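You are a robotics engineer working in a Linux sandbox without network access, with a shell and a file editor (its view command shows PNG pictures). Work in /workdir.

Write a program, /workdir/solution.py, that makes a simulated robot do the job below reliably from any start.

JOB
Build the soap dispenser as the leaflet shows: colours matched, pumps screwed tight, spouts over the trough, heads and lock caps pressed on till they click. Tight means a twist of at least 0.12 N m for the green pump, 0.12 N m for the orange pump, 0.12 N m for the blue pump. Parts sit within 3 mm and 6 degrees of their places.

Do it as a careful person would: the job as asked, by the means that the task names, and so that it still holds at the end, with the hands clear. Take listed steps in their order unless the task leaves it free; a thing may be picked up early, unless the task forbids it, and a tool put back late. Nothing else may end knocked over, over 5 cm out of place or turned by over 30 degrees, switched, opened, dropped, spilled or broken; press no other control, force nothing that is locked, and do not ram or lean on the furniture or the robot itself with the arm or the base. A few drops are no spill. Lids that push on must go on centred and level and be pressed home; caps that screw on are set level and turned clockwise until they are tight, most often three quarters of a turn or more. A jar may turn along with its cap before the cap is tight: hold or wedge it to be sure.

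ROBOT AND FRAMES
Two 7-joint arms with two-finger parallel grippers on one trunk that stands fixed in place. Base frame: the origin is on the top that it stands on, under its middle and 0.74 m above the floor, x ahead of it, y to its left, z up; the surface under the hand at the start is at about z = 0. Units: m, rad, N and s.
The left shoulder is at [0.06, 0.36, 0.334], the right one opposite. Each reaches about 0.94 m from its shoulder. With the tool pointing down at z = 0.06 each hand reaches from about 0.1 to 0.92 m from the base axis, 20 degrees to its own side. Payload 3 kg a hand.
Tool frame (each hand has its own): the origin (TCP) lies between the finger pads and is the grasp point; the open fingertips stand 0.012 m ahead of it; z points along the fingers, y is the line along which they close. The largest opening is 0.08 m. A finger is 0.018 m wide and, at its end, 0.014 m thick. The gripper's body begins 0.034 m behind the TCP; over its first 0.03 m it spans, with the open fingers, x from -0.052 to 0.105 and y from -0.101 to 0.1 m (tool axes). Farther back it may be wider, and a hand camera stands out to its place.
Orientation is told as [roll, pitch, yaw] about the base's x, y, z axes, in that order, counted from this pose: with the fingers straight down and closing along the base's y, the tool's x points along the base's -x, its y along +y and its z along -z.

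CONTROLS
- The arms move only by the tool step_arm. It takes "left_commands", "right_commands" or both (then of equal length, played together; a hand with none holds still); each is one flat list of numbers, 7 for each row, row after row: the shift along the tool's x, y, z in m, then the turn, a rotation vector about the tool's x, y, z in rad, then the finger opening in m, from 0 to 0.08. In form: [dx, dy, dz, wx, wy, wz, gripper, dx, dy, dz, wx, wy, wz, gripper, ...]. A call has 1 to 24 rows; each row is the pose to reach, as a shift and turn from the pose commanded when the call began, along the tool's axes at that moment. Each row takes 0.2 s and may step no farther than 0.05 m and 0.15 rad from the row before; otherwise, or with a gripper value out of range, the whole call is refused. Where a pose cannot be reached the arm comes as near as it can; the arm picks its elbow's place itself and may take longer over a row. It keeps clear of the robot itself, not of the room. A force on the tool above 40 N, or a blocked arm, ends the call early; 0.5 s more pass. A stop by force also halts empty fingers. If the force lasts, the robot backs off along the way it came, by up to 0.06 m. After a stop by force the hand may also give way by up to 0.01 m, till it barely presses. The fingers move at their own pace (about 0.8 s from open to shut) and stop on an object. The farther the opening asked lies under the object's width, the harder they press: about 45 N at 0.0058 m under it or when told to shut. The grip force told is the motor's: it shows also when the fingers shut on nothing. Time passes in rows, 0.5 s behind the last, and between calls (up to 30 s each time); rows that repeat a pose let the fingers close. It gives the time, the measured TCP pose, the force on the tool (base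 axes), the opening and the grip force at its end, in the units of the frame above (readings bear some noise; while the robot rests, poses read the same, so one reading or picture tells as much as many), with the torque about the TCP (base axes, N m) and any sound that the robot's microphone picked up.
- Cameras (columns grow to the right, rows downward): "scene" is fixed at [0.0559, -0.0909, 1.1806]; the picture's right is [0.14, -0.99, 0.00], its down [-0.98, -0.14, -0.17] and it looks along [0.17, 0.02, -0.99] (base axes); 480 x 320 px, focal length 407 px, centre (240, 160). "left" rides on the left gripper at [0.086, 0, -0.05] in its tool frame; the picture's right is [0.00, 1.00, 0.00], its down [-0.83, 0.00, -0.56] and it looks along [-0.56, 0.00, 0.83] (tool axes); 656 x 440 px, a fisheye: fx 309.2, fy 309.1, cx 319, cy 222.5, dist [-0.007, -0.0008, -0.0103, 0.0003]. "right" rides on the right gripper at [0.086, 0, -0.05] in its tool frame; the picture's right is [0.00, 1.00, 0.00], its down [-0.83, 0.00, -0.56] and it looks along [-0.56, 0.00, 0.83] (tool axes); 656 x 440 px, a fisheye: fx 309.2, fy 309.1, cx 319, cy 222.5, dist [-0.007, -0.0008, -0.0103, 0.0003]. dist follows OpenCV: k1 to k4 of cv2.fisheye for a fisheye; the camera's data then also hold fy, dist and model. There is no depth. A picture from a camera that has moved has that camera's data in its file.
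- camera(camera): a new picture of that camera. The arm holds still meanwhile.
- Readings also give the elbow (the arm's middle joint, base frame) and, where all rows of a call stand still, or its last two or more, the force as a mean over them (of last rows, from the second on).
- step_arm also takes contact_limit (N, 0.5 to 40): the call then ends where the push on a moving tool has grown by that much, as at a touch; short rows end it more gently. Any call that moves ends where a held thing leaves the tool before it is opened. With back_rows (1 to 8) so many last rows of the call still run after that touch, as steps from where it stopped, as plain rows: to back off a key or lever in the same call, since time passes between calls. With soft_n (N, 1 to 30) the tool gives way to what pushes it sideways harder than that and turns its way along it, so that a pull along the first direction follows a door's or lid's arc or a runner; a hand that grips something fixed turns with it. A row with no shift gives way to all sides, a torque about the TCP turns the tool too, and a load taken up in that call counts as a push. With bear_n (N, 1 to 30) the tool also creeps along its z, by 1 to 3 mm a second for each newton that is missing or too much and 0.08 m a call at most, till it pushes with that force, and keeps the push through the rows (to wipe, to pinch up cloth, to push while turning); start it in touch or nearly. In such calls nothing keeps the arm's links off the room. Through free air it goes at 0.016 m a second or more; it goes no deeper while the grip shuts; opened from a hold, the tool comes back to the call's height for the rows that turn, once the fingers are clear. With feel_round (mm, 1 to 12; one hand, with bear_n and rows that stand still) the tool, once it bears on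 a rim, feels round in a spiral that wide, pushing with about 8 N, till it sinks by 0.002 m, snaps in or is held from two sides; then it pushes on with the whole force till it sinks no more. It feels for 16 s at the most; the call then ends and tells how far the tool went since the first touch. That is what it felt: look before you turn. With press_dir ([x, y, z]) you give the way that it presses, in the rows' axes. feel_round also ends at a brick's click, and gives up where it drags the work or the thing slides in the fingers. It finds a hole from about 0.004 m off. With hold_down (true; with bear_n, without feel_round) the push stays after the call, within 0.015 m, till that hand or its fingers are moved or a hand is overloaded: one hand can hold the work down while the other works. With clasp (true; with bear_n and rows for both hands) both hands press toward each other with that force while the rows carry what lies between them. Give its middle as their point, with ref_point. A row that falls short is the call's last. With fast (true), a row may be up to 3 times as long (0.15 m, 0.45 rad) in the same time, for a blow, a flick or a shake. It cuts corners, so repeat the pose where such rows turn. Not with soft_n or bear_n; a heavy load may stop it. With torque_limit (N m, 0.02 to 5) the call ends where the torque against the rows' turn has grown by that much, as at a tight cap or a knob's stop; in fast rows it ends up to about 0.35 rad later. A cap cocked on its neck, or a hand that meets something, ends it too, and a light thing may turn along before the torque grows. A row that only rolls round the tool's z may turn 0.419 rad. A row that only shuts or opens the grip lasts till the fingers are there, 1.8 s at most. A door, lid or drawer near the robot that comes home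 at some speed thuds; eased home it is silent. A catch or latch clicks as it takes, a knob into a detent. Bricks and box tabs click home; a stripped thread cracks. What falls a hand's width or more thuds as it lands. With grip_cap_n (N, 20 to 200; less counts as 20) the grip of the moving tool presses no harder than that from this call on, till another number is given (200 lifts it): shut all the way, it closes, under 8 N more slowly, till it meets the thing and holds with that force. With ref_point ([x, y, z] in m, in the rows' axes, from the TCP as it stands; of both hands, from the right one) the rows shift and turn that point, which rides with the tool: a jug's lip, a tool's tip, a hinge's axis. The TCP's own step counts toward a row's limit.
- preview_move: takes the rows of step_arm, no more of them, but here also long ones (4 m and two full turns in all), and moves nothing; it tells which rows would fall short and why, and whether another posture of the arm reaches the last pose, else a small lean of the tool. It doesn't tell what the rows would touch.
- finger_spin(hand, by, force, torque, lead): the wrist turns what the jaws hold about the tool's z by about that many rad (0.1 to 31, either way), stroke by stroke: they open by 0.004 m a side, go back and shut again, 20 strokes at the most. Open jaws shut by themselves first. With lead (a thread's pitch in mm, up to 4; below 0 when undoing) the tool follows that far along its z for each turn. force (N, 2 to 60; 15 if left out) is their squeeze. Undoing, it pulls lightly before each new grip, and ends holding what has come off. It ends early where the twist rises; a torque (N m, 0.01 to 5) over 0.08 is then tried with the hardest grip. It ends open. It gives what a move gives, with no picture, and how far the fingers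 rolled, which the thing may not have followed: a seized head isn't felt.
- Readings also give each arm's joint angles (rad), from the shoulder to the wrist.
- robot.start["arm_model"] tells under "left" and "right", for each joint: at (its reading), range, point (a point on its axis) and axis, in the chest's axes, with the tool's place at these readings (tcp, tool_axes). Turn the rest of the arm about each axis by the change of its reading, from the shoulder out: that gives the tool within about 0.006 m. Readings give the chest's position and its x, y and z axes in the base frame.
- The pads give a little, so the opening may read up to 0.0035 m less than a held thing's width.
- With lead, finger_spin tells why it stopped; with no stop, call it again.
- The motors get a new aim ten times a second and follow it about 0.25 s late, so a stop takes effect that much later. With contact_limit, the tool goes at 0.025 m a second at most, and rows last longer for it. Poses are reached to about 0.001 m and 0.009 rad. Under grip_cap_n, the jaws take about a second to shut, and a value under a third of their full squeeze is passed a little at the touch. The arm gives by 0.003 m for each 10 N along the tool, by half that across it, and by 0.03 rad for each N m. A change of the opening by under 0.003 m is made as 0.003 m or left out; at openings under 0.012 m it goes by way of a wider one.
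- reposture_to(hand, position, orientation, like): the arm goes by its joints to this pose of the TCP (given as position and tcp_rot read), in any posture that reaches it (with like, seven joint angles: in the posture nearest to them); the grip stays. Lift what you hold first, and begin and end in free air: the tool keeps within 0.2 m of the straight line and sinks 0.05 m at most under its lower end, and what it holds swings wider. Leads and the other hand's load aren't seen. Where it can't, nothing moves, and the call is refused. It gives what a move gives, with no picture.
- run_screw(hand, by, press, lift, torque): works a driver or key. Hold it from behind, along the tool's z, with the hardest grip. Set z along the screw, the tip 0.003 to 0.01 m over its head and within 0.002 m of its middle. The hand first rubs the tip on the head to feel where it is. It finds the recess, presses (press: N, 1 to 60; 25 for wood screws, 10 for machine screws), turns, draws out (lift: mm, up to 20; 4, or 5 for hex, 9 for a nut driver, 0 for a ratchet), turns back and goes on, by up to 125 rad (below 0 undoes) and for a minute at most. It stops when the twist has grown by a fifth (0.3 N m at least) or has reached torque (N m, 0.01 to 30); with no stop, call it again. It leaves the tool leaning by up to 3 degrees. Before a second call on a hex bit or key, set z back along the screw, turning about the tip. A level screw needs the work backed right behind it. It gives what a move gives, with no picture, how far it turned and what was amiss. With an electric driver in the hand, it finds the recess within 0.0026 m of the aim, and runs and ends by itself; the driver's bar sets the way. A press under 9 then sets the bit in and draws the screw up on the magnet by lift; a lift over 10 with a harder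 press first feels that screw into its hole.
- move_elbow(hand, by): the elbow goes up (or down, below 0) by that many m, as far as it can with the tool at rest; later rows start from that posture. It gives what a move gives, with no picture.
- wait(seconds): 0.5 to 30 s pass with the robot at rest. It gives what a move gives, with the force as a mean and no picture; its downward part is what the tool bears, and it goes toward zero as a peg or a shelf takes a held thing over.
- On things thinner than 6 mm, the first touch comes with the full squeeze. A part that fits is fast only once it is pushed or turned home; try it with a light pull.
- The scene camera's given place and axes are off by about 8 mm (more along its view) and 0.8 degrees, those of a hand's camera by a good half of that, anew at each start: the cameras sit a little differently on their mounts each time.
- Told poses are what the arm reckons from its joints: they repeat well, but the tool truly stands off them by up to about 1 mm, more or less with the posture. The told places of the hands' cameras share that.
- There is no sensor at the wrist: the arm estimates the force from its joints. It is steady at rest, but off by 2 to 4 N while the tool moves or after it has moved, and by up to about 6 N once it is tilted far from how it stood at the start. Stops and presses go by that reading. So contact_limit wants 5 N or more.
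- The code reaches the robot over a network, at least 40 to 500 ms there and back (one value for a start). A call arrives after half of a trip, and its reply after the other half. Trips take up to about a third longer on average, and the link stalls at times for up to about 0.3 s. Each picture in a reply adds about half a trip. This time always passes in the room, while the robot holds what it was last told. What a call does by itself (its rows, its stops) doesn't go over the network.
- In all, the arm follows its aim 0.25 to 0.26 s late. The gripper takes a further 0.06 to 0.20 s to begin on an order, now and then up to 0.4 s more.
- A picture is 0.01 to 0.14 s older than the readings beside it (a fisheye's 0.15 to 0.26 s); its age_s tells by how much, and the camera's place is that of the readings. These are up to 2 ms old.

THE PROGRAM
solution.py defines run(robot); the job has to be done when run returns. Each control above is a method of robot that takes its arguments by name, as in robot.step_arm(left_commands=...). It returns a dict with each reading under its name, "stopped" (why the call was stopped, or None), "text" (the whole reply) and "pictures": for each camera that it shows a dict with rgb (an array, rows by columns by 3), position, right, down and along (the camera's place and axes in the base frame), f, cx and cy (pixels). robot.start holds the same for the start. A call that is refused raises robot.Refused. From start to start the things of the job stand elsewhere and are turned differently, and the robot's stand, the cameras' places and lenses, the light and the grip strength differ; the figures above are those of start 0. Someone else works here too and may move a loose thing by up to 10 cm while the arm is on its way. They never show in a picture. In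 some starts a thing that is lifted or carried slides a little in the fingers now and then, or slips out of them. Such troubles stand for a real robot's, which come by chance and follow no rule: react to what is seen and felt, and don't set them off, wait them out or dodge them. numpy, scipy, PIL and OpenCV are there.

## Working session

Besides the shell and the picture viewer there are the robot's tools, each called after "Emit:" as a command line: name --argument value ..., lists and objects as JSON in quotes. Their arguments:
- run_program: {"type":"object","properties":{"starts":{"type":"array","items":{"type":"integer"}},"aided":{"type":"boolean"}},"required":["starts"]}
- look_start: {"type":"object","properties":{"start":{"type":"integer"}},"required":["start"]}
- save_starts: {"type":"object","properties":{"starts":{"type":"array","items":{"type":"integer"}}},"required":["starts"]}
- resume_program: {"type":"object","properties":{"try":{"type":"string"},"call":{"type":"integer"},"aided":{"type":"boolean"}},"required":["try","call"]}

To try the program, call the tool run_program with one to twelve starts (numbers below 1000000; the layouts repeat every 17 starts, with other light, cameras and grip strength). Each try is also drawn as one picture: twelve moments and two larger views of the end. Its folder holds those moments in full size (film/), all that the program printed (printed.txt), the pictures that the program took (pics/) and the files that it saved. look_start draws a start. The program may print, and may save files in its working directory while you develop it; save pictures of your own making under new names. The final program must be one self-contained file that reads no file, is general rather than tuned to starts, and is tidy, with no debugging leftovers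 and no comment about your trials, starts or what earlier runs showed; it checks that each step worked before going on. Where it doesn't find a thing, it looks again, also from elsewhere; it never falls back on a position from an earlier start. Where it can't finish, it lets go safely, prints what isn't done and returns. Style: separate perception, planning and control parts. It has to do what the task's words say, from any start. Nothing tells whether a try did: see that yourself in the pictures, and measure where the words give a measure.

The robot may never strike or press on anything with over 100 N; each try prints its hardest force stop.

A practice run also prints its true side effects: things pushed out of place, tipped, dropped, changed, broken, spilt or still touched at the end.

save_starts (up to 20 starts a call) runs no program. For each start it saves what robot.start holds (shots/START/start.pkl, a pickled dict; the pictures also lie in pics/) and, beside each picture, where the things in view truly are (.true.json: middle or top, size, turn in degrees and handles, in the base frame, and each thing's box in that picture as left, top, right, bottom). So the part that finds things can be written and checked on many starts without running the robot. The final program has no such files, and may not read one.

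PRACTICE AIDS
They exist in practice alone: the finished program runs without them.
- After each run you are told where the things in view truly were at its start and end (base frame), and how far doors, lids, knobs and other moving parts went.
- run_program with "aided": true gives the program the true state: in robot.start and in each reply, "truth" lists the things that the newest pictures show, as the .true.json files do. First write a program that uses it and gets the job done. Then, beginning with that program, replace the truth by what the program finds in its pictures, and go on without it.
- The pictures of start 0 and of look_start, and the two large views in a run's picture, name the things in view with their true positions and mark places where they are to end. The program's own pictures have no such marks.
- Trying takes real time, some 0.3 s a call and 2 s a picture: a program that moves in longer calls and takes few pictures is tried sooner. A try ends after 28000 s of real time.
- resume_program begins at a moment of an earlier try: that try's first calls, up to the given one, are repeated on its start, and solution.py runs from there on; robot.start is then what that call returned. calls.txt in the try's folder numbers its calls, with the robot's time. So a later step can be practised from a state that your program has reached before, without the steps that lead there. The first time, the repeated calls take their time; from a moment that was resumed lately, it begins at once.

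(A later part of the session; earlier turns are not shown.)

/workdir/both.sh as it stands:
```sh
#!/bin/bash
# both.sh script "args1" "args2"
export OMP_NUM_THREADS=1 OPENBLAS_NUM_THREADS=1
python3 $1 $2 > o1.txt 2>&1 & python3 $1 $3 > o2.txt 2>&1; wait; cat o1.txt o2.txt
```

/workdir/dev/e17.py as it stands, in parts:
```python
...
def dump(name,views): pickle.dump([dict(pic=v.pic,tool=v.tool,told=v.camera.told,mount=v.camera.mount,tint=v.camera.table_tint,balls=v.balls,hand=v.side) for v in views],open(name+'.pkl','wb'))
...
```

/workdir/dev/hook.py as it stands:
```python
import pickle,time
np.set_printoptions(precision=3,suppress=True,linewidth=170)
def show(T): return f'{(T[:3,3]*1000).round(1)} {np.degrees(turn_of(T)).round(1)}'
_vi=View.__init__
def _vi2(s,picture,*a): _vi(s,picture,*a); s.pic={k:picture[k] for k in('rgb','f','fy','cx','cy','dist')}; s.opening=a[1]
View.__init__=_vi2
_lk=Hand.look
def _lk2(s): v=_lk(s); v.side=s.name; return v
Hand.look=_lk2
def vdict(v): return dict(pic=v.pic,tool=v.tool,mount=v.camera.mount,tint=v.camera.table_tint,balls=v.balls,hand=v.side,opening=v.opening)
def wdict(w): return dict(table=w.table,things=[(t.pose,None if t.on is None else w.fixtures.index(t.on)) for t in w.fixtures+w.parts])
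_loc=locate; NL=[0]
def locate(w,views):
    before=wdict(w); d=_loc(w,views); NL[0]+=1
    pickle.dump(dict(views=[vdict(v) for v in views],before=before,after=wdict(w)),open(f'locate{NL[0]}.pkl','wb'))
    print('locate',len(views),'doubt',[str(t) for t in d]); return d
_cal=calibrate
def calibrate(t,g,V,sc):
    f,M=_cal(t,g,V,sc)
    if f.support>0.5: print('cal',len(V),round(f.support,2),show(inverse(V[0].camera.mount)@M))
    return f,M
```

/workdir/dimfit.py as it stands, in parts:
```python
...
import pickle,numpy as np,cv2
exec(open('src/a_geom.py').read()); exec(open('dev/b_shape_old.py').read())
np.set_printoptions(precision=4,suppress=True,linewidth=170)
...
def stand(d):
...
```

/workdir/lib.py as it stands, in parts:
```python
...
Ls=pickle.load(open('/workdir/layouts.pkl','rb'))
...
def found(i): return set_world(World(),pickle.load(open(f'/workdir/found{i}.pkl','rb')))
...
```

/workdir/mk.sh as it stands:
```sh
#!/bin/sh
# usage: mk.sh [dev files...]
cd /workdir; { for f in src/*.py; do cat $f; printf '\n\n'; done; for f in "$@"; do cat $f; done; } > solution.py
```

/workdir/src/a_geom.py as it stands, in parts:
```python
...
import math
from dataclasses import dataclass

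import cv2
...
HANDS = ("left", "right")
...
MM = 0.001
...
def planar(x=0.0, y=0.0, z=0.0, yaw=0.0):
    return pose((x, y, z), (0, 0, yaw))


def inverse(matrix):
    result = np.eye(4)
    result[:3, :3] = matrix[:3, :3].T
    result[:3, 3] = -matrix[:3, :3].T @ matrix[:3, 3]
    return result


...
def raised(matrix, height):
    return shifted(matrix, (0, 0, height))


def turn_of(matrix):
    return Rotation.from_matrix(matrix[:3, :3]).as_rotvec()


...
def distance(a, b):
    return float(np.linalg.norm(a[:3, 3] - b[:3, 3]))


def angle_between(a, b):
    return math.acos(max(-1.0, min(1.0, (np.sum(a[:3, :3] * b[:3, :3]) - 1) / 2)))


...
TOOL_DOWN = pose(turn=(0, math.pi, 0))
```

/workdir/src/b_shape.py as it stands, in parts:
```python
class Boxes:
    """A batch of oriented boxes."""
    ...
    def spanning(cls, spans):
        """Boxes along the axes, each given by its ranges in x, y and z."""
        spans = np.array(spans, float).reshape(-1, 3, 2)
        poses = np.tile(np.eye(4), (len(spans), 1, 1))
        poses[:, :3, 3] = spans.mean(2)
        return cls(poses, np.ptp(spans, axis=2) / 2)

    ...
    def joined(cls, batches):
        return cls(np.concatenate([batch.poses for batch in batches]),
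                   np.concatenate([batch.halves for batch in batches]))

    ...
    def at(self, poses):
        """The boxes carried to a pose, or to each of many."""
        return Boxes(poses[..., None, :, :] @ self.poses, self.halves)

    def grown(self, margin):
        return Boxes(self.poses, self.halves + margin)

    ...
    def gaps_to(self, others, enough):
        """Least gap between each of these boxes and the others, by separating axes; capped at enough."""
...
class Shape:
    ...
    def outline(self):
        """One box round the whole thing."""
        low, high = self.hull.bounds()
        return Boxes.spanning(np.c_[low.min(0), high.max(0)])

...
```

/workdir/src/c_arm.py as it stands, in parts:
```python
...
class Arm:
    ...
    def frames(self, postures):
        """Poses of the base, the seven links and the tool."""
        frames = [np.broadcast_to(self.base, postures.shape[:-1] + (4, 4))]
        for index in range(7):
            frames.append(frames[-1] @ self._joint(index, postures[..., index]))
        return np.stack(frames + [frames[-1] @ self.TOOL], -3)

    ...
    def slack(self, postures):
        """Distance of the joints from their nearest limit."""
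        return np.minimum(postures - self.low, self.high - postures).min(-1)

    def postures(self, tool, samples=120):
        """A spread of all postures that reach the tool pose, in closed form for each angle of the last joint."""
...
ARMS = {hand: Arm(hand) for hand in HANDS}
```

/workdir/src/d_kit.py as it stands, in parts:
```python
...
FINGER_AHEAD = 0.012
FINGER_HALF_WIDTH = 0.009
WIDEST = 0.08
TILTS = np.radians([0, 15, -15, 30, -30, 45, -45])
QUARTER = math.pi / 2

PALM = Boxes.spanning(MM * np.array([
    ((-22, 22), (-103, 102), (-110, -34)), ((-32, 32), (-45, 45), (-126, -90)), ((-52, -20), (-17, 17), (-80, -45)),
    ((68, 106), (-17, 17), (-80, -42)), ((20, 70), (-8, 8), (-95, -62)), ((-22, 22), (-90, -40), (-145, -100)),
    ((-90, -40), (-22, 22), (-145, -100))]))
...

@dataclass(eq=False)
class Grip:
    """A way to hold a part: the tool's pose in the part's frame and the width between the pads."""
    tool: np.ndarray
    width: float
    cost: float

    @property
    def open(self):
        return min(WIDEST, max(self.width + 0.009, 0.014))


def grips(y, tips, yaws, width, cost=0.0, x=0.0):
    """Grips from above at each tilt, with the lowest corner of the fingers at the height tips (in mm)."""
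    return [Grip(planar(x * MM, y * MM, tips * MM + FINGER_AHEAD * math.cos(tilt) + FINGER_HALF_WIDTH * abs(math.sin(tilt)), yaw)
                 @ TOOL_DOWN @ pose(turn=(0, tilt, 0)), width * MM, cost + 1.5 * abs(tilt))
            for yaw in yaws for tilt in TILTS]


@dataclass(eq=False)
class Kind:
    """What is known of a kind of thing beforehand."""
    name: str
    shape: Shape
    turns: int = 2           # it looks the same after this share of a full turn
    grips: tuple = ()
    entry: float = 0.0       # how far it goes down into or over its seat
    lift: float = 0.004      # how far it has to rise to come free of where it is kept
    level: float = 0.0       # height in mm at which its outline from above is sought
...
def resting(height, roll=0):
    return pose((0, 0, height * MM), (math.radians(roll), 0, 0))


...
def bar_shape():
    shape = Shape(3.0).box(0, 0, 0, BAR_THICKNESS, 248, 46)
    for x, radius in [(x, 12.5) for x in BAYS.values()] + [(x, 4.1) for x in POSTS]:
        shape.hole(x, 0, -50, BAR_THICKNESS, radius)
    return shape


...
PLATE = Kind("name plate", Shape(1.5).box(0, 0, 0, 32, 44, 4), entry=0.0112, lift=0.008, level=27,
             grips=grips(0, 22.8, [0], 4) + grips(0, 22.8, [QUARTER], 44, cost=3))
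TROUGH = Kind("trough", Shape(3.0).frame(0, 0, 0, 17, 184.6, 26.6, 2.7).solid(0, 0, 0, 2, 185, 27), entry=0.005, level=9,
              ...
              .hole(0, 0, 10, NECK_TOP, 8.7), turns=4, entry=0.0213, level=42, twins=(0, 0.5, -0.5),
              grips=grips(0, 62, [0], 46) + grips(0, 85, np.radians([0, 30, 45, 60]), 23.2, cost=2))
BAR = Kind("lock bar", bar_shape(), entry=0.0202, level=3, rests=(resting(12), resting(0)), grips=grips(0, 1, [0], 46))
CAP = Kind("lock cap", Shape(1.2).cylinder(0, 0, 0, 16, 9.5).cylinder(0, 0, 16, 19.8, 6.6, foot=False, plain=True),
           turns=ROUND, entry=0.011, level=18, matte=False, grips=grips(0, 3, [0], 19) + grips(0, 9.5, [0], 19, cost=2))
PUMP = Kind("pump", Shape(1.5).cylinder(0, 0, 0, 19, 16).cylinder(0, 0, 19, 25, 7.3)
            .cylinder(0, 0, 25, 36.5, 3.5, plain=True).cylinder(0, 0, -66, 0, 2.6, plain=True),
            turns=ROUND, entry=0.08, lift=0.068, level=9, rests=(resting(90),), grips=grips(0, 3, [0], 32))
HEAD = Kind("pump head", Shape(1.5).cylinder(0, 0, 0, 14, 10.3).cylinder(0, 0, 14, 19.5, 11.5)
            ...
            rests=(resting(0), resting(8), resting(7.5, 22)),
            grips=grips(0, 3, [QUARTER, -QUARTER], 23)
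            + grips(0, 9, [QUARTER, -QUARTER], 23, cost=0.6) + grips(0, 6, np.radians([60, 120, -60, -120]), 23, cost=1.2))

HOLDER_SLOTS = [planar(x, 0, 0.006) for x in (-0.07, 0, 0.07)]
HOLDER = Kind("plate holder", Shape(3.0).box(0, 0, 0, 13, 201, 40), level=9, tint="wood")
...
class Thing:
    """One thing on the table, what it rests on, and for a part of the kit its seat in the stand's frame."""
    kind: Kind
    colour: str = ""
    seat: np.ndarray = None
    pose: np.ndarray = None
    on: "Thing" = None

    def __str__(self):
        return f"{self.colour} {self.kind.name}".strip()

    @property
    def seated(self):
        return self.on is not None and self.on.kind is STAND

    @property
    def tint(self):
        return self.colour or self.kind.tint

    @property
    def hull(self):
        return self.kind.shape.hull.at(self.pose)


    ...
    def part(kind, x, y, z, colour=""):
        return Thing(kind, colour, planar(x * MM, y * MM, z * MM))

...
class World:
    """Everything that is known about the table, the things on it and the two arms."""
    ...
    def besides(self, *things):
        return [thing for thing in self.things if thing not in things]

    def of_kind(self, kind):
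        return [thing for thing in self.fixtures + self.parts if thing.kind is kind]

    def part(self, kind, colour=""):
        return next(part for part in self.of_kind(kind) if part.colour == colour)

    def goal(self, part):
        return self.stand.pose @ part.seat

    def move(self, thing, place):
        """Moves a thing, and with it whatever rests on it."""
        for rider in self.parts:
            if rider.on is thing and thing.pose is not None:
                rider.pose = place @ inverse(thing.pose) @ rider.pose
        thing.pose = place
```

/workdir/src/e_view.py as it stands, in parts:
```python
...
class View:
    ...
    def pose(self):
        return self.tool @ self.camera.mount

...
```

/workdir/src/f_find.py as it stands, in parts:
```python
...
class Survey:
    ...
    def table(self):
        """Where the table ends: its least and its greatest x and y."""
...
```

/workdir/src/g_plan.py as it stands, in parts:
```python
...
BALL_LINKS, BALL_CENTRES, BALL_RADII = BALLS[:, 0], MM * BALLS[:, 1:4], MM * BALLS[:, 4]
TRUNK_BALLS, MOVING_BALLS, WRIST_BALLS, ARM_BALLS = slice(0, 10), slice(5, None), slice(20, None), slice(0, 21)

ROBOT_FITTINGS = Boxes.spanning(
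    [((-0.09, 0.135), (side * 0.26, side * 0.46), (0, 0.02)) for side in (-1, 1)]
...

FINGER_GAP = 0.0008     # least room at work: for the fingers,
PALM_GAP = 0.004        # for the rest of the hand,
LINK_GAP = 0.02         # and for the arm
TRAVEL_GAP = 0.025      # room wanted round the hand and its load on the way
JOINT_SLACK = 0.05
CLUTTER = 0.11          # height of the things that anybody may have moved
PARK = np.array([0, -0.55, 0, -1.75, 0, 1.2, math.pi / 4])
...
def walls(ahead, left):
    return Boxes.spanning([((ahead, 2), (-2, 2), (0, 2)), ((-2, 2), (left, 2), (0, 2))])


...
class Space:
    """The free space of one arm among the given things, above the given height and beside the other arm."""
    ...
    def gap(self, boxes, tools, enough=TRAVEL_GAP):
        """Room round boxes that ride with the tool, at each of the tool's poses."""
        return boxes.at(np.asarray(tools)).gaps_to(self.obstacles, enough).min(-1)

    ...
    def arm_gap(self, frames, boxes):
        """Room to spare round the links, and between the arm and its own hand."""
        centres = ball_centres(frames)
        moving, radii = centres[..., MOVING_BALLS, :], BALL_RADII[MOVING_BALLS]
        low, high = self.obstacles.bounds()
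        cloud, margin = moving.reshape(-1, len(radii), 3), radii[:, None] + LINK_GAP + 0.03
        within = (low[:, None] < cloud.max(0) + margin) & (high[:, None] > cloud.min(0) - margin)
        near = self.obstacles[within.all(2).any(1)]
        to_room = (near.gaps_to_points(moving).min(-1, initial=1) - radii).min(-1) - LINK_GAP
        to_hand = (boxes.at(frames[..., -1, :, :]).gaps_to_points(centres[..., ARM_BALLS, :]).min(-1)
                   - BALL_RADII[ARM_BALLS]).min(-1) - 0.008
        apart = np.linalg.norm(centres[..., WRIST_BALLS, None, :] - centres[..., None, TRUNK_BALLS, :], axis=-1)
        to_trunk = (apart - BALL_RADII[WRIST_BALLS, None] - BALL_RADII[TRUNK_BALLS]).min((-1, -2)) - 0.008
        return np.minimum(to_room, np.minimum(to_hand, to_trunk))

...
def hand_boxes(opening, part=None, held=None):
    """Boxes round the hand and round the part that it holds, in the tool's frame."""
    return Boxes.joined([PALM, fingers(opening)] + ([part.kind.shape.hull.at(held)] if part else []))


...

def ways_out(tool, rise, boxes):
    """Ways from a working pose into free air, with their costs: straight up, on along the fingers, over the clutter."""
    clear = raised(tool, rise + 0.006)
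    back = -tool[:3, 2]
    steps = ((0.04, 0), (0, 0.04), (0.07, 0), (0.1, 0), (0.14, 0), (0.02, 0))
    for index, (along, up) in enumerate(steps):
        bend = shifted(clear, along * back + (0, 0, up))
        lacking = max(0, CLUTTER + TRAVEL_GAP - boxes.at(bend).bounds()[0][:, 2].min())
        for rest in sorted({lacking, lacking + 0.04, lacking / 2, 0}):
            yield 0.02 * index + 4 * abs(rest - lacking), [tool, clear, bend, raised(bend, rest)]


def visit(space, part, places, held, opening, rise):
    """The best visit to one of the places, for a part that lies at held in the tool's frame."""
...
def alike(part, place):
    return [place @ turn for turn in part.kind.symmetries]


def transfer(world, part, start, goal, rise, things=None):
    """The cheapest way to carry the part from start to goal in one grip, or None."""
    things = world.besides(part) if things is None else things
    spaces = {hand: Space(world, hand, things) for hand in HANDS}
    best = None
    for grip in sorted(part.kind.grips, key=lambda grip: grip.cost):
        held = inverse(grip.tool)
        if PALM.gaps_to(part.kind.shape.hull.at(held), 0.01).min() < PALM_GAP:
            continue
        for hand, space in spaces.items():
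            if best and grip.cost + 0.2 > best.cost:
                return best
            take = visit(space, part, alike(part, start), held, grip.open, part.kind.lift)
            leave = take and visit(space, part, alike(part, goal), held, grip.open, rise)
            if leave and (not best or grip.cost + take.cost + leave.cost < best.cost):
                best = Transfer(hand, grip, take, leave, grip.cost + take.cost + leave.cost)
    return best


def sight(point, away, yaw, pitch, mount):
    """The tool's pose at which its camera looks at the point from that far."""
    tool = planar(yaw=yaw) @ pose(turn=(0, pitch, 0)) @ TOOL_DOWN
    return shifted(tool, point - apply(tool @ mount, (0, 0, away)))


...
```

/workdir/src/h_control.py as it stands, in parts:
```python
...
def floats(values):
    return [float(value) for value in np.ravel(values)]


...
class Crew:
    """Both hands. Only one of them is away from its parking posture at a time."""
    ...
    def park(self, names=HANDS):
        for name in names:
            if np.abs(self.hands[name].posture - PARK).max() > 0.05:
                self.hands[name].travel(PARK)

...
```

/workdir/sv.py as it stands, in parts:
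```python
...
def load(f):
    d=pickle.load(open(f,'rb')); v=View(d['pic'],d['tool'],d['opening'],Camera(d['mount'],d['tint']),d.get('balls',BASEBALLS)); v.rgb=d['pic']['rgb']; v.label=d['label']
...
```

Emit:
run_program --starts '[0]'

```text
start 0: the program crashed; ended at 16 s after 11 calls; force stops 0; side effects: none; picture: runs/023_start0/film.png
truly, at the start (base frame, m): dispenser stand middle [0.287, -0.115, 0.054], turned -98.0 degrees; green square bottle middle [0.342, 0.374, 0.051], turned -97.0 degrees; green name plate middle [0.235, 0.123, 0.022], turned -103.0 degrees; orange square bottle middle [0.157, 0.097, 0.051], turned 57.0 degrees; orange name plate middle [0.251, 0.191, 0.022], turned -103.0 degrees; blue square bottle middle [0.544, 0.278, 0.051], turned 27.0 degrees; blue name plate middle [0.267, 0.259, 0.022], turned -103.0 degrees; lock bar middle [0.42, -0.141, 0.015], turned -87.0 degrees; drip trough middle [0.419, 0.169, 0.009], turned -95.0 degrees; green pump middle [0.377, -0.501, 0.076], turned -84.0 degrees; green pump head middle [0.209, -0.626, 0.01], turned -15.0 degrees; orange pump middle [0.362, -0.362, 0.076], turned -84.0 degrees; orange pump head middle [0.466, -0.326, 0.01], turned 48.0 degrees; blue pump middle [0.369, -0.431, 0.076], turned -84.0 degrees; blue pump head middle [0.193, -0.505, 0.009], turned -110.0 degrees; lock cap middle [0.261, 0.046, 0.01], turned 110.0 degrees
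truly, at the end (base frame, m): dispenser stand middle [0.287, -0.115, 0.054], turned -98.0 degrees; green square bottle middle [0.342, 0.374, 0.051], turned -97.0 degrees; green name plate middle [0.235, 0.123, 0.022], turned -103.0 degrees; orange square bottle middle [0.157, 0.097, 0.051], turned 57.0 degrees; orange name plate middle [0.251, 0.191, 0.022], turned -103.0 degrees; blue square bottle middle [0.544, 0.278, 0.051], turned 27.0 degrees; blue name plate middle [0.267, 0.259, 0.022], turned -103.0 degrees; lock bar middle [0.42, -0.141, 0.015], turned -87.0 degrees; drip trough middle [0.419, 0.169, 0.009], turned -95.0 degrees; green pump middle [0.377, -0.501, 0.076], turned -84.0 degrees; green pump head middle [0.209, -0.626, 0.01], turned -15.0 degrees; orange pump middle [0.362, -0.362, 0.076], turned -84.0 degrees; orange pump head middle [0.466, -0.326, 0.01], turned 48.0 degrees; blue pump middle [0.369, -0.431, 0.076], turned -84.0 degrees; blue pump head middle [0.193, -0.505, 0.009], turned -110.0 degrees; lock cap middle [0.261, 0.046, 0.01], turned 110.0 degrees
slab x=180-5k, black box leads by 52
 left hand would fall short: row 24 (row 24: the arm would meet the robot's body; short by 0.005 m and 0.0 rad; no clear posture reaches the last pose from here; it does with the tool turned by [-0.192, 0.192, 0.0] rad about the base axes) ['stopped', 'text', 'left hand would fall short', 'pictures']
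slab from above x=130 z=150-4k
 every row is in reach
right base x=270-5k, black box leads
 left hand would fall short: row 14, 15, 16, 17, 18, 19, 20, 21, 22, 23, 24 (row 14: the arm would meet the robot's body; short by 0.004 m and 0.0 rad; no clear posture reaches the last pose from here)
Traceback (most recent call last):
  File "solution.py", line 1606, in run
    T=planar(0.30,-0.36,0.2,math.pi)@TOOL_DOWN; go(R,T)
                                                ~~^^^^^
  File "solution.py", line 1598, in go
    S=Space(w,H.name,[],0.13); C.bring(H.name,S.course([T])[1][-1])
                                              ~~~~~~~~~~~~~^^^
TypeError: 'NoneType' object is not subscriptable
```

```bash
cd /workdir && cat > dev/e19.py <<'E'
def prev(H,tools,op=0.03):
    steps=[inverse(H.aim)@t for t in tools]
    rows=[[*s[:3,3],*turn_of(s),op] for s in steps]
    return H.robot.preview_move(**{f'{H.name}_commands':floats(rows)})['text']
def run(robot):
    w=World(); C=Crew(robot,w); w.room=walls(0.75,0.6)
    for H in C: H.move(raised(H.aim,0.1))
    C.park(); out=[]
    for name,r,az in (('right',0.122,0),('left',0.122,0),('right',0.128,-65),('right',0.15,0)):
        H=C.hands[name]
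        for yaw in range(0,360,30):
            for tilt in (0,15,30,45,60,-15,-30,-45,-60):
                T=planar(0.06,-0.36,0,math.radians(az))@planar(r,0,0.018,math.radians(yaw))@pose(turn=(0,math.radians(tilt),0))@TOOL_DOWN
                try: t=prev(H,[T])
                except robot.Refused as e: t='REFUSED '+str(e)
                out.append((name,r,az,yaw,tilt,T,t))
    pickle.dump(out,open('oracle.pkl','wb'))
E
./mk.sh dev/hook.py dev/e19.py
```

```text
(no output)
```

Emit:
run_program --starts '[0]'

```text
start 0: the program ran to its end; ended at 55 s after 436 calls; force stops 0; side effects: none; picture: runs/024_start0/film.png
truly, at the start (base frame, m): dispenser stand middle [0.287, -0.115, 0.054], turned -98.0 degrees; green square bottle middle [0.342, 0.374, 0.051], turned -97.0 degrees; green name plate middle [0.235, 0.123, 0.022], turned -103.0 degrees; orange square bottle middle [0.157, 0.097, 0.051], turned 57.0 degrees; orange name plate middle [0.251, 0.191, 0.022], turned -103.0 degrees; blue square bottle middle [0.544, 0.278, 0.051], turned 27.0 degrees; blue name plate middle [0.267, 0.259, 0.022], turned -103.0 degrees; lock bar middle [0.42, -0.141, 0.015], turned -87.0 degrees; drip trough middle [0.419, 0.169, 0.009], turned -95.0 degrees; green pump middle [0.377, -0.501, 0.076], turned -84.0 degrees; green pump head middle [0.209, -0.626, 0.01], turned -15.0 degrees; orange pump middle [0.362, -0.362, 0.076], turned -84.0 degrees; orange pump head middle [0.466, -0.326, 0.01], turned 48.0 degrees; blue pump middle [0.369, -0.431, 0.076], turned -84.0 degrees; blue pump head middle [0.193, -0.505, 0.009], turned -110.0 degrees; lock cap middle [0.261, 0.046, 0.01], turned 110.0 degrees
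truly, at the end (base frame, m): dispenser stand middle [0.287, -0.115, 0.054], turned -98.0 degrees; green square bottle middle [0.342, 0.374, 0.051], turned -97.0 degrees; green name plate middle [0.235, 0.123, 0.022], turned -103.0 degrees; orange square bottle middle [0.157, 0.097, 0.051], turned 57.0 degrees; orange name plate middle [0.251, 0.191, 0.022], turned -103.0 degrees; blue square bottle middle [0.544, 0.278, 0.051], turned 27.0 degrees; blue name plate middle [0.267, 0.259, 0.022], turned -103.0 degrees; lock bar middle [0.42, -0.141, 0.015], turned -87.0 degrees; drip trough middle [0.419, 0.169, 0.009], turned -95.0 degrees; green pump middle [0.377, -0.501, 0.076], turned -84.0 degrees; green pump head middle [0.209, -0.626, 0.01], turned -15.0 degrees; orange pump middle [0.362, -0.362, 0.076], turned -84.0 degrees; orange pump head middle [0.466, -0.326, 0.01], turned 48.0 degrees; blue pump middle [0.369, -0.431, 0.076], turned -84.0 degrees; blue pump head middle [0.193, -0.505, 0.009], turned -110.0 degrees; lock cap middle [0.261, 0.046, 0.01], turned 110.0 degrees
```

```bash
cd /workdir && python - <<'E'
import pickle,re,collections
o=pickle.load(open('runs/024_start0/oracle.pkl','rb'))
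C=collections.Counter(re.sub(r'-?\d+\.?\d*','N',x[-1]) for x in o)
for k,v in C.most_common(): print(v,k)
E
```

```text
138 right hand would fall short: row N (row N: the arm would meet the robot's body; short by N m and N rad; no clear posture reaches the last pose from here)
73 right hand would fall short: row N (row N: joint N, N at its end (N is at the shoulder); short by N m and N rad; no clear posture reaches the last pose from here)
58 left hand would fall short: row N (row N: the arm would meet the robot's body; short by N m and N rad; no clear posture reaches the last pose from here)
43 right hand would fall short: row N (row N: the arm would meet the robot's body; short by N m and N rad; no clear posture reaches the last pose from here; it does with the tool turned by [N, N, N] rad about the base axes)
35 left hand would fall short: row N (row N: the arm would meet the other arm; short by N m and N rad; no clear posture reaches the last pose from here)
26 every row is in reach
18 right hand would fall short: row N (row N: the arm would meet the robot's body; short by N m and N rad; another posture of the arm reaches the last pose)
12 right hand would fall short: row N (row N: joint N at its end (N is at the shoulder); short by N m and N rad; no clear posture reaches the last pose from here)
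10 right hand would fall short: row N (row N: joint N, N at its end (N is at the shoulder); short by N m and N rad; no clear posture reaches the last pose from here; it does with the tool turned by [N, N, N] rad about the base axes)
9 left hand would fall short: row N (row N: the arm would meet the robot's body; short by N m and N rad; no clear posture reaches the last pose from here; it does with the tool turned by [N, N, N] rad about the base axes)
4 right hand would fall short: row N (row N: joint N, N at its end (N is at the shoulder); short by N m and N rad; another posture of the arm reaches the last pose)
3 left hand would fall short: row N (row N: the arm would meet the robot's body; short by N m and N rad; another posture of the arm reaches the last pose)
1 left hand would fall short: row N (row N: the arm is stretched; short by N m and N rad; no clear posture reaches the last pose from here; it does with the tool turned by [N, N, N] rad about the base axes)
1 left hand would fall short: row N (row N: the arm is stretched; short by N m and N rad; no clear posture reaches the last pose from here)
1 right hand would fall short: row N (row N: joint N, N, N at its end (N is at the shoulder); short by N m and N rad; another posture of the arm reaches the last pose)
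```

```bash
cd /workdir && cat > t24.py <<'E'
from lib import *
o=pickle.load(open('runs/024_start0/oracle.pkl','rb'))
w=World(); w.room=walls(2,2); w.postures={h:PARK for h in HANDS}
S={h:Space(w,h,[],-1) for h in HANDS}
def code(t): return 'Y' if 'every' in t else 'y' if 'another' in t else '~' if 'it does' in t else '.'
def mine(h,T):
    s=S[h]; B=hand_boxes(0.03); g=s.gap(B,[T],0.05)[0]
    Q=s.arm.postures(T); Q=Q[s.arm.slack(Q)>0.02]
    if not len(Q): return '  ik   '
    return f'{g*1000:3.0f}/{s.arm_gap(s.arm.frames(Q),B).max()*1000:<3.0f}'
for k in range(0,len(o),9):
    r=o[k:k+9]
    if r[0][3]==0: print(r[0][:3],'tilts',[x[4] for x in r])
    print(f'{r[0][3]:4d}',' '.join(code(x[-1])+mine(x[0],x[5]) for x in r))
E
python t24.py
```

```text
('right', 0.122, 0) tilts [0, 15, 30, 45, 60, -15, -30, -45, -60]
   0 . 32/-77 . 35/-54 ~ 33/-24 ~ 32/3   Y 32/23  .  ik    .  ik    .-26/-104 .-32/-115
  30 . 16/-49 . 22/-40 ~ 20/-20 ~ 19/1   y 19/12  .  ik    .  ik    .-26/-73 .-32/-90
  60 . 12/-54 . 13/-44 . 15/-34 .  6/-23 . -4/-13 .  ik    .-19/-83 .-26/-89 .-17/-89
  90 . 12/-73 . 11/-73 .  6/-73 .  5/-71 . -4/-65 . 11/-73 .  6/-73 .  5/-71 . -4/-65
 120 . 12/-54 .  ik    .  6/-83 . -5/-89 .-15/-89 . 13/-44 . 15/-34 .  6/-23 ~ -4/-13
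 150 . 16/-34 .  ik    .  ik    . -7/-73 .-30/-90 ~ 22/-17 ~ 20/4   y 19/13  y 19/12 
 180 . 32/-44 .  ik    .  ik    . -7/-104 .-30/-115 ~ 35/-15 ~ 33/9   Y 32/24  Y 32/23 
 210 . 16/-34 .  ik    .  ik    . -7/-73 .-30/-93 . 22/-17 ~ 20/4   y 19/13  y 19/12 
 240 . 12/-54 . 11/-67 .  6/-83 . -5/-90 .-15/-90 . 13/-44 . 15/-34 .  6/-23 . -4/-13
 270 . 12/-74 . 11/-74 .  6/-74 .  5/-72 . -4/-66 . 11/-74 .  6/-74 .  5/-72 . -4/-66
 300 . 12/-54 . 13/-44 . 15/-34 .  6/-23 ~ -4/-13 . 11/-67 .-19/-83 .-26/-90 .-17/-90
 330 . 16/-49 . 22/-40 ~ 20/-20 ~ 19/1   y 19/12  .  ik    .  ik    .-26/-73 .-32/-93
('left', 0.122, 0) tilts [0, 15, 30, 45, 60, -15, -30, -45, -60]
   0 .-68/-29 .-54/5   .-33/38  ~ -8/133 ~  ik    .-86/-70 .-77/-70 .-79/-78 .-88/-78
  30 .-63/-29 .-50/0   ~-32/29  ~-10/53  Y  9/170 .-61/-72 .-78/-78 .  ik    .  ik   
  60 .-62/-29 .-57/-13 .-52/4   .-46/18  .-36/31  .-76/-48 .  ik    .  ik    .  ik   
  90 .-64/-29 .-64/-30 .-64/-30 .-64/-29 .-64/-17 .-64/-30 .  ik    .  ik    .  ik   
 120 .-62/-29 .-76/-48 .-88/-65 .-98/-68 .-104/-50 .-57/-13 .  ik    .  ik    .  ik   
 150 .-36/-29 .-57/-69 .-78/-70 .-94/-70 .-106/-70 .-22/0   ~  ik    .  ik    .  ik   
 180 .-37/-29 .-72/-70 .-86/-70 .-106/-74 .-88/-74 ~-13/5   ~ 10/38  y 23/123 ~  ik   
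 210 .-36/-29 .-57/-69 .-78/-74 .  ik    .  ik    ~-22/0   ~-12/29  y -1/53  y  9/143
 240 .-63/-29 .-77/-48 .  ik    .  ik    .  ik    .-58/-13 .-53/4   .-46/18  .-36/31 
 270 .-65/-29 .-65/-30 .  ik    .  ik    .  ik    .-65/-30 .-65/-30 .-65/-29 .-65/-17
 300 .-63/-29 .-58/-13 .  ik    .  ik    .  ik    .-77/-48 .-89/-65 .-98/-68 .-105/-50
 330 .-63/-29 .-50/0   .  ik    .  ik    .  ik    .-61/-69 .-78/-70 .-95/-70 .-106/-70
('right', 0.128, -65) tilts [0, 15, 30, 45, 60, -15, -30, -45, -60]
   0 . -3/-71 ~ -6/-49 ~ -8/-19 Y -9/9   Y -8/28  .  ik    .  ik    .-26/-108 .-32/-114
  30 .-13/-46 ~-15/-36 ~-16/-16 y-17/7   Y-16/17  .  ik    .  ik    .-26/-68 .-32/-85
  60 .-14/-50 .-14/-41 .-15/-30 .-15/-20 ~-15/-10 .-14/-63 .-14/-78 .-14/-84 .-14/-84
  90 .-14/-67 .-15/-67 .-15/-67 .-16/-65 .-15/-60 .-16/-67 .-17/-67 .-17/-65 .-16/-60
 120 . -8/-50 . -9/-63 . -9/-78 .-10/-84 .-10/-84 .-11/-41 .-12/-30 .-13/-23 ~-12/-18
 150 ~  4/-29 .  ik    .  ik    . -7/-68 .-30/-85 ~  2/-11 y -0/9   y -1/19  y -1/17 
 180 ~ -3/-38 .  ik    .  ik    . -7/-108 .-30/-114 ~ -6/-9  y -8/15  y -9/30  Y -8/28 
 210 ~-13/-29 .  ik    .  ik    .-14/-85 .-30/-93 ~-15/-11 y-16/9   Y-17/19  Y-16/17 
 240 .-14/-50 .-14/-63 .-14/-79 .-14/-85 .-21/-85 .-14/-41 .-15/-31 .-15/-20 ~-15/-10
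 270 .-14/-68 .-16/-68 .-17/-68 .-17/-66 .-16/-61 .-15/-68 .-15/-68 .-16/-66 .-15/-61
 300 . -8/-50 .-11/-41 .-12/-31 .-13/-24 ~-12/-18 . -9/-63 . -9/-79 .-10/-85 .-10/-85
 330 .  4/-46 ~  2/-36 ~ -0/-16 y -1/7   Y -1/17  .  ik    .  ik    .-26/-68 .-23/-93
('right', 0.15, 0) tilts [0, 15, 30, 45, 60, -15, -30, -45, -60]
   0 . 40/-49 ~ 50/-29 ~ 50/-1  Y 50/29  Y 50/49  .  ik    .  ik    .  ik    .-32/-101
  30 ~ 32/-30 ~ 39/-19 ~ 44/2   Y 47/27  Y 47/37  .  ik    .  ik    .-26/-52 .-30/-68
  60 . 32/-33 ~ 25/-24 ~ 16/-15 ~  9/-5  Y  5/5   . 11/-45 . -1/-58 . -2/-65 . -4/-65
  90 . 32/-45 . 25/-45 . 16/-45 .  6/-44 . -4/-41 . 25/-45 . 16/-45 .  6/-44 . -4/-41
 120 ~ 32/-33 . 25/-45 . 16/-58 .  6/-65 . -7/-65 ~ 25/-24 ~ 16/-15 y  9/-5  y  5/5  
 150 ~ 32/-10 ~  ik    .  ik    .  1/-52 .-30/-68 y 39/11  Y 44/31  Y 47/39  Y 47/37 
 180 ~ 43/-16 ~  ik    .  ik    .  ik    .-30/-101 y 50/13  Y 50/36  Y 50/50  Y 50/49 
 210 ~ 32/-10 ~  ik    .  ik    .  1/-54 .-30/-87 y 39/11  y 44/31  y 47/39  y 47/37 
 240 . 32/-34 . 25/-45 . 16/-59 .  6/-66 . -7/-66 ~ 25/-25 ~ 16/-15 ~  8/-5  y  5/4  
 270 . 32/-46 . 25/-46 . 16/-46 .  6/-45 . -4/-42 . 25/-46 . 16/-46 .  6/-45 . -4/-42
 300 . 32/-34 ~ 25/-25 ~ 16/-15 Y  8/-5  Y  5/4   . 11/-45 . -1/-59 . -2/-66 . -4/-66
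 330 . 32/-30 ~ 39/-19 ~ 44/2   Y 47/27  Y 47/37  .  ik    .  ik    .-26/-54 .-30/-87
```

```bash
cd /workdir
python - <<'E'
p='src/d_kit.py'; s=open(p).read()
s=s.replace("TILTS = np.radians([0, 15, -15, 30, -30, 45, -45])","TILTS = np.radians([0, 12, -12, 24, -24, 36, -36, 47, -47])")
a=s.index("@dataclass(eq=False)\nclass Grip:"); b=s.index("@dataclass(eq=False)\nclass Kind:")
s=s[:a]+'''@dataclass(eq=False)
class Grip:
    """A way to hold a part."""
    tool: np.ndarray    # the tool's pose in the part's frame
    width: float        # between the pads
    cost: float
    drag: float         # the hand comes down that far to one side, and the closing fingers draw the part over

    @property
    def rough(self):
        """Good enough to bring the part out into the open, but not to fit it."""
        return self.cost >= ROUGH

    @property
    def open(self):
        return min(WIDEST, max(self.width + 2 * abs(self.drag) + 0.01, 0.014))


def grips(tips, width, yaws, cost=0.0, xs=(0,), y=0.0, drag=0.0):
    """Grips from above at each tilt, with the lowest corner of the fingers at the height tips. In mm and degrees."""
    def height(tilt):
        return tips * MM + FINGER_AHEAD * math.cos(tilt) + FINGER_HALF_WIDTH * abs(math.sin(tilt))

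    return [Grip(planar(x * MM, y * MM, height(tilt), math.radians(yaw)) @ TOOL_DOWN @ pose(turn=(0, tilt, 0)),
                 width * MM, cost + 1.5 * abs(tilt), drag * MM) for x in xs for yaw in yaws for tilt in TILTS]


'''+s[b:]
s=s.replace("QUARTER = math.pi / 2\n","ROUGH = 4.0\n")
s=s.replace("grips=grips(0, 22.8, [0], 4) + grips(0, 22.8, [QUARTER], 44, cost=3))","grips=grips(22.8, 4, [0]) + grips(22.8, 4, [0], 1, xs=(-12, 12)) + grips(22.8, 44, [90], 2))")
s=s.replace("grips=grips(0, 6.5, [0, math.pi], 2.7))","""grips=grips(6.5, 2.7, [0, 180], y=-14.65) + grips(6.5, 2.7, [0, 180], 1, xs=(-45, 45), y=-14.65)
              + grips(6.5, 2.7, [90], 2, xs=(-93.65, 93.65)) + grips(6.5, 32, [0], ROUGH, xs=(0, -45, 45, -80, 80)))""")
s=s.replace("grips=grips(0, 62, [0], 46) + grips(0, 85, np.radians([0, 30, 45, 60]), 23.2, cost=2))","grips=grips(62, 46, [0]) + grips(85, 23.2, [0, 22, 45, 68], ROUGH))")
s=s.replace("BAR = Kind(\"lock bar\", bar_shape(), entry=0.0202, level=3, rests=(resting(12), resting(0)), grips=grips(0, 1, [0], 46))",
"""BAR = Kind("lock bar", bar_shape(), entry=0.0202, level=3, rests=(resting(0), resting(12)),
           grips=grips(1, 46, [0]) + grips(1, 46, [0], ROUGH, xs=(-45, 45))
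           + [grip for drag in (-13, 13) for grip in grips(1, 46, [0], ROUGH, xs=(0, -45, 45), drag=drag)])""")
s=s.replace("grips=grips(0, 3, [0], 19) + grips(0, 9.5, [0], 19, cost=2))","grips=grips(3, 19, [0]) + grips(9.5, 19, [0], ROUGH))")
s=s.replace("grips=grips(0, 3, [0], 32))","grips=grips(3, 32, [0]))")
a=s.index("            grips=grips(0, 3, [QUARTER, -QUARTER], 23)"); b=s.index("HOLDER_SLOTS")
s=s[:a]+'''            grips=grips(3, 23, [90, -90]) + grips(9, 23, [90, -90], 0.6) + grips(6, 23, [65, 115, -65, -115], 1.2)
            + grips(9, 62.5, [0, 180], ROUGH, y=-19.75) + grips(9, 6.6, [90, -90], ROUGH + 0.5, y=-30))

'''+s[b:]
open(p,'w').write(s)

p='src/g_plan.py'; s=open(p).read()
a=s.index("ROBOT_FITTINGS = "); b=s.index("FINGER_GAP =")
s=s[:a]+'''# The plates of the arms, and the foot and the pole of the scene camera.
ROBOT_FITTINGS = Boxes.spanning(
    [((-0.095, 0.08), (side * 0.265, side * 0.455), (0, 0.025)) for side in (-1, 1)]
    + [((-0.045, 0.045), (-0.045, 0.045), (0, 0.06)), ((-0.06, 0.035), (-0.035, 0.035), (0, 0.092)),
       ((-0.1, 0.076), (-0.028, 0.028), (0.09, 0.111)), ((-0.2, 0.022), (-0.028, 0.028), (0.1, 0.3)),
       ((-0.25, 0), (-0.035, 0.035), (0.3, 1.2))])
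ROBOT_FEET = Boxes.joined([ROBOT_FITTINGS, Boxes.spanning([((-0.03, 0.13), (side * 0.285, side * 0.435), (0, 0.4)) for side in (-1, 1)])])

'''+s[b:]
s=s.replace("LINK_GAP = 0.02         # and for the arm\n","LINK_GAP = 0.02         # and for the arm\nSELF_GAP = 0.014        # between the parts of one arm\n")
s=s.replace("- BALL_RADII[ARM_BALLS]).min(-1) - 0.008","- BALL_RADII[ARM_BALLS]).min(-1) - SELF_GAP").replace(".min((-1, -2)) - 0.008",".min((-1, -2)) - SELF_GAP")
a=s.index("@dataclass\nclass Transfer:"); b=s.index("def ways_out")
s=s[:a]+'''@dataclass
class Transfer:
    """One carry of a part, to its seat or to a free spot of the table."""
    part: Thing
    hand: str
    grip: Grip
    take: Visit
    leave: Visit = None
    seats: bool = False

    @property
    def cost(self):
        return self.grip.cost + self.take.cost + (self.leave.cost if self.leave else 0)


'''+s[b:]
a=s.index("def transfer(world"); b=s.index("def sight(")
s=s[:a]+'''def spaces_among(world, things):
    return {hand: Space(world, hand, things) for hand in HANDS}


def takes(spaces, part, start, grips):
    """The ways to take the part at start, the plainest grips first."""
    for grip in sorted(grips, key=lambda grip: grip.cost):
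        held = inverse(grip.tool)
        if PALM.gaps_to(part.kind.shape.hull.at(held), 0.01).min() > PALM_GAP:
            places = [place @ grip.tool @ planar(y=grip.drag) @ held for place in alike(part, start)]
            for hand, space in spaces.items():
                take = (hand, grip) not in part.failed and visit(space, part, places, held, grip.open, part.kind.lift)
                if take:
                    yield Transfer(part, hand, grip, take)


def seat_visit(space, world, part, grip, held):
    return None if grip.rough else visit(space, part, alike(part, world.goal(part)), held, grip.open, part.kind.entry)


def seating(world, part, start, things):
    """The cheapest way to carry the part from start to its seat in one grip, or None."""
    spaces, best = spaces_among(world, things), None
    for way in takes(spaces, part, start, [grip for grip in part.kind.grips if not grip.rough]):
        if best and way.grip.cost + 0.2 > best.cost:
            break
        way.leave, way.seats = seat_visit(spaces[way.hand], world, part, way.grip, inverse(way.grip.tool)), True
        if way.leave and (not best or way.cost < best.cost):
            best = way
    return best


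def easiest_takes(world, part, things, count):
    ways = itertools.islice(takes(spaces_among(world, things), part, part.pose, part.kind.grips), count)
    return sorted(ways, key=lambda way: way.cost)


def at_its_turn(world, part):
    """The other things as they will stand once all parts before this one are seated."""
    earlier = world.parts[:world.parts.index(part)]
    return [replace(other, pose=world.goal(other)) for other in earlier] + world.besides(part, *earlier)


def free_spots(world, part, hand):
    """Places on the table for the part, far from everything else and handy for the hand; the best first."""
    low, high = np.maximum(world.table[0] + 0.15, (0.14, -0.75)), np.minimum(world.table[1] - 0.15, (0.62, 0.75))
    yaws = np.arange(0, 2 * math.pi / part.kind.turns, math.pi / 4)
    spots = np.array([planar(x, y, 0, yaw) for x in np.arange(low[0], high[0], 0.04)
                      for y in np.arange(low[1], high[1], 0.04) for yaw in yaws])
    column = part.kind.shape.outline.grown(np.array([0, 0, 0.1]))
    others = Boxes.joined([ROBOT_FEET] + [thing.hull for thing in world.besides(part)])
    room = column.at(spots).gaps_to(others, 0.12)[:, 0]
    reach = np.linalg.norm(spots[:, :2, 3] - ARMS[hand].base[:2, 3], axis=1)
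    onward = np.linalg.norm(spots[:, :2, 3] - world.stand.pose[:2, 3], axis=1)
    costs = 4 * np.maximum(np.abs(reach - 0.45) - 0.12, 0) + onward - 12 * room
    chosen = []
    for index in np.argsort(costs):
        if room[index] > 0.03 and all(distance(spots[index], spot) + 0.1 * angle_between(spots[index], spot) > 0.07 for spot in chosen):
            chosen.append(spots[index])
            yield spots[index]
            if len(chosen) == 12:
                return


def spot_visit(space, world, part, grip, held, limit):
    """A visit to a free spot from which the part can be seated at its turn for less than the limit, or None."""
    for spot in free_spots(world, part, space.arm.hand):
        leave = visit(space, part, alike(part, spot), held, grip.open, 0.004)
        onward = leave and leave.cost < 2 and seating(world, part, spot, at_its_turn(world, part))
        if onward and onward.cost < limit:
            return leave
    return None


def relay(world, part, limit=np.inf):
    """A way to bring the part out into the open, or None."""
    for way in easiest_takes(world, part, world.besides(part), 12)[:4] if part.kind is not PUMP else ():
        way.leave = spot_visit(Space(world, way.hand, world.besides(part)), world, part, way.grip, inverse(way.grip.tool), limit)
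        if way.leave:
            return way
    return None


def near(thing, other, reach):
    return thing.kind.shape.outline.at(thing.pose).gaps_to(other.kind.shape.outline.at(other.pose), reach)[0] < reach


def next_transfer(world, part):
    """The next carry on the way to seating the part, or None.

    A later part that the growing dispenser would shut in is fetched out first. A part that cannot go to its seat
    in one grip is set down in the open, and if it cannot be taken at all, a neighbour is.
    """
    loose = [other for other in world.parts if other is not part and other.pose is not None and not other.seated]
    for other in loose:
        if near(other, world.stand, 0.13):
            now, later = (min([way.cost for way in easiest_takes(world, other, things, 4)], default=np.inf)
                          for things in (world.besides(other), at_its_turn(world, other)))
            way = later > now + 1.5 and relay(world, other)
            if way:
                return way
    way = seating(world, part, part.pose, world.besides(part))
    if way and way.cost < way.take.cost + ROUGH:
        return way
    way = relay(world, part, way.cost - way.take.cost - 1 if way else np.inf) or way
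    neighbours = sorted((other for other in loose if near(other, part, 0.1)), key=lambda other: distance(other.pose, part.pose))
    return way or next(filter(None, (relay(world, other) for other in neighbours)), None)


'''+s[b:]
open(p,'w').write(s)
p='src/a_geom.py'; s=open(p).read()
s=s.replace("from dataclasses import dataclass\n","from dataclasses import dataclass, field, replace\n"); open(p,'w').write(s)
p='src/d_kit.py'; s=open(p).read()
s=s.replace('''    on: "Thing" = None
''','''    on: "Thing" = None
    failed: set = field(default_factory=set)    # the hands and grips with which it could not be taken
'''); open(p,'w').write(s)
E
cat > t21.py <<'E'
from lib import *
for i in map(int,sys.argv[1:]):
    w=found(i); out=[]; t=time.time()
    if i in (6,13):
        for c,P in zip(w.of_kind(CAP),[P for k,c,P in Ls[i] if k=='lock cap']): c.pose=P
    for p in w.parts:
        for k in range(4):
            T=next_transfer(w,p)
            nm=lambda p:p.kind.name.split()[-1][:4]
            if not T: out.append(nm(p)+':NONE'); break
            out.append((nm(p) if T.seats else 'RELAY-'+nm(T.part))+f":{T.hand[0]}{T.grip.cost:.1f}+{T.take.cost:.1f}+{T.leave.cost:.1f}"*(T.cost>2.5 or not T.seats))
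            T.part.pose=T.leave.place; T.part.on=None
            if T.seats: break
        p.pose=w.goal(p); p.on=w.stand
    print(i,' '.join(out),round(time.time()-t),flush=True)
E
time ./both.sh t21.py "0 1 2 3 4 5 6 7" "8 9 10 11 12 13 14 15 16"
```

```text
Traceback (most recent call last):
  File "/workdir/t21.py", line 11, in <module>
    out.append((nm(p) if T.seats else 'RELAY-'+nm(T.part))+f":{T.hand[0]}{T.grip.cost:.1f}+{T.take.cost:.1f}+{T.leave.cost:.1f}"*(T.cost>2.5 or not T.seats))
                                                           ~~~~~~~~~~~~~~~~~~~~~~~~~~~~~~~~~~~~~~~~~~~~~~~~~~~~~~~~~~~~~~~~~~~~~^^~~~~~~~~~~~~~~~~~~~~~~~~~~
TypeError: can't multiply sequence by non-int of type 'numpy.bool'
Traceback (most recent call last):
  File "/workdir/t21.py", line 11, in <module>
    out.append((nm(p) if T.seats else 'RELAY-'+nm(T.part))+f":{T.hand[0]}{T.grip.cost:.1f}+{T.take.cost:.1f}+{T.leave.cost:.1f}"*(T.cost>2.5 or not T.seats))
                                                           ~~~~~~~~~~~~~~~~~~~~~~~~~~~~~~~~~~~~~~~~~~~~~~~~~~~~~~~~~~~~~~~~~~~~~^^~~~~~~~~~~~~~~~~~~~~~~~~~~
TypeError: can't multiply sequence by non-int of type 'numpy.bool'
real	4m16.784s
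user	5m22.757s
sys	0m0.620s
```

```bash
cd /workdir && sed -i 's/\*(T.cost>2.5 or not T.seats)/*bool(T.cost>2.5 or not T.seats)/' t21.py && export OMP_NUM_THREADS=1 OPENBLAS_NUM_THREADS=1 && timeout 550 python -m cProfile -s cumtime t21.py 0 | head -40 | cut -c1-170
```

```text
0 RELAY-bar:l0.0+0.1+0.3 plat plat plat RELAY-bott:l0.0+0.1+0.1 RELAY-bott:r0.3+0.2+0.1 trou:NONE bott bott bott bar cap cap pump pump pump head head head:r1.8+0.6+0.2 36
         274093672 function calls (270992547 primitive calls) in 364.458 seconds

   Ordered by: cumulative time

   ncalls  tottime  percall  cumtime  percall filename:lineno(function)
    446/1    0.005    0.000  364.463  364.463 {built-in method builtins.exec}
        1    0.001    0.001  364.463  364.463 t21.py:1(<module>)
       19    0.001    0.000  363.929   19.154 g_plan.py:331(next_transfer)
     6112    0.729    0.000  362.448    0.059 g_plan.py:213(visit)
      796    0.076    0.000  344.795    0.433 g_plan.py:248(takes)
3636560/552278    1.434    0.000  306.149    0.001 {built-in method builtins.sorted}
      132    0.001    0.000  306.139    2.319 g_plan.py:276(easiest_takes)
      189    0.002    0.000  300.408    1.589 g_plan.py:340(<genexpr>)
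    30246    4.683    0.000  261.051    0.009 g_plan.py:94(course)
   162236   15.634    0.000  166.452    0.001 c_arm.py:86(follow)
    76753    1.908    0.000   79.205    0.001 g_plan.py:163(densely)
   772823    5.956    0.000   72.787    0.000 a_geom.py:84(blend)
   651230   17.093    0.000   71.655    0.000 c_arm.py:39(frames)
  1199702   25.622    0.000   65.202    0.000 numeric.py:1556(cross)
       21    0.003    0.000   57.355    2.731 g_plan.py:264(seating)
   772823   13.860    0.000   53.407    0.000 a_geom.py:60(turn_of)
  4770332   39.285    0.000   42.995    0.000 c_arm.py:31(_joint)
    34505    4.533    0.000   38.081    0.001 g_plan.py:73(arm_gap)
  3599106    9.364    0.000   34.485    0.000 numeric.py:1482(moveaxis)
   110651    0.498    0.000   32.746    0.000 g_plan.py:66(gap)
   114013    7.588    0.000   30.115    0.000 b_shape.py:44(gaps_to)
  6848320   29.209    0.000   29.209    0.000 {method 'reduce' of 'numpy.ufunc' objects}
   469273    4.737    0.000   28.980    0.000 c_arm.py:81(jacobian)
   772823   12.719    0.000   25.549    0.000 numeric.py:2373(isclose)
    37945    0.162    0.000   23.680    0.001 g_plan.py:70(lets_work)
    30246    7.020    0.000   23.584    0.001 c_arm.py:53(postures)
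    69010   12.025    0.000   21.337    0.000 b_shape.py:39(gaps_to_points)
  7198212   13.429    0.000   21.079    0.000 numeric.py:1420(normalize_axis_tuple)
      119    0.003    0.000   18.441    0.155 g_plan.py:260(seat_visit)
   517901    3.506    0.000   14.469    0.000 _linalg.py:2623(norm)
   469273    9.122    0.000   13.879    0.000 _linalg.py:382(solve)
  3319318    3.965    0.000   11.749    0.000 fromnumeric.py:89(_wrapreduction_any_all)
  2546495    1.789    0.000   11.494    0.000 fromnumeric.py:2589(all)
  1295836    0.631    0.000   10.114    0.000 _stride_tricks_impl.py:367(broadcast_to)
```

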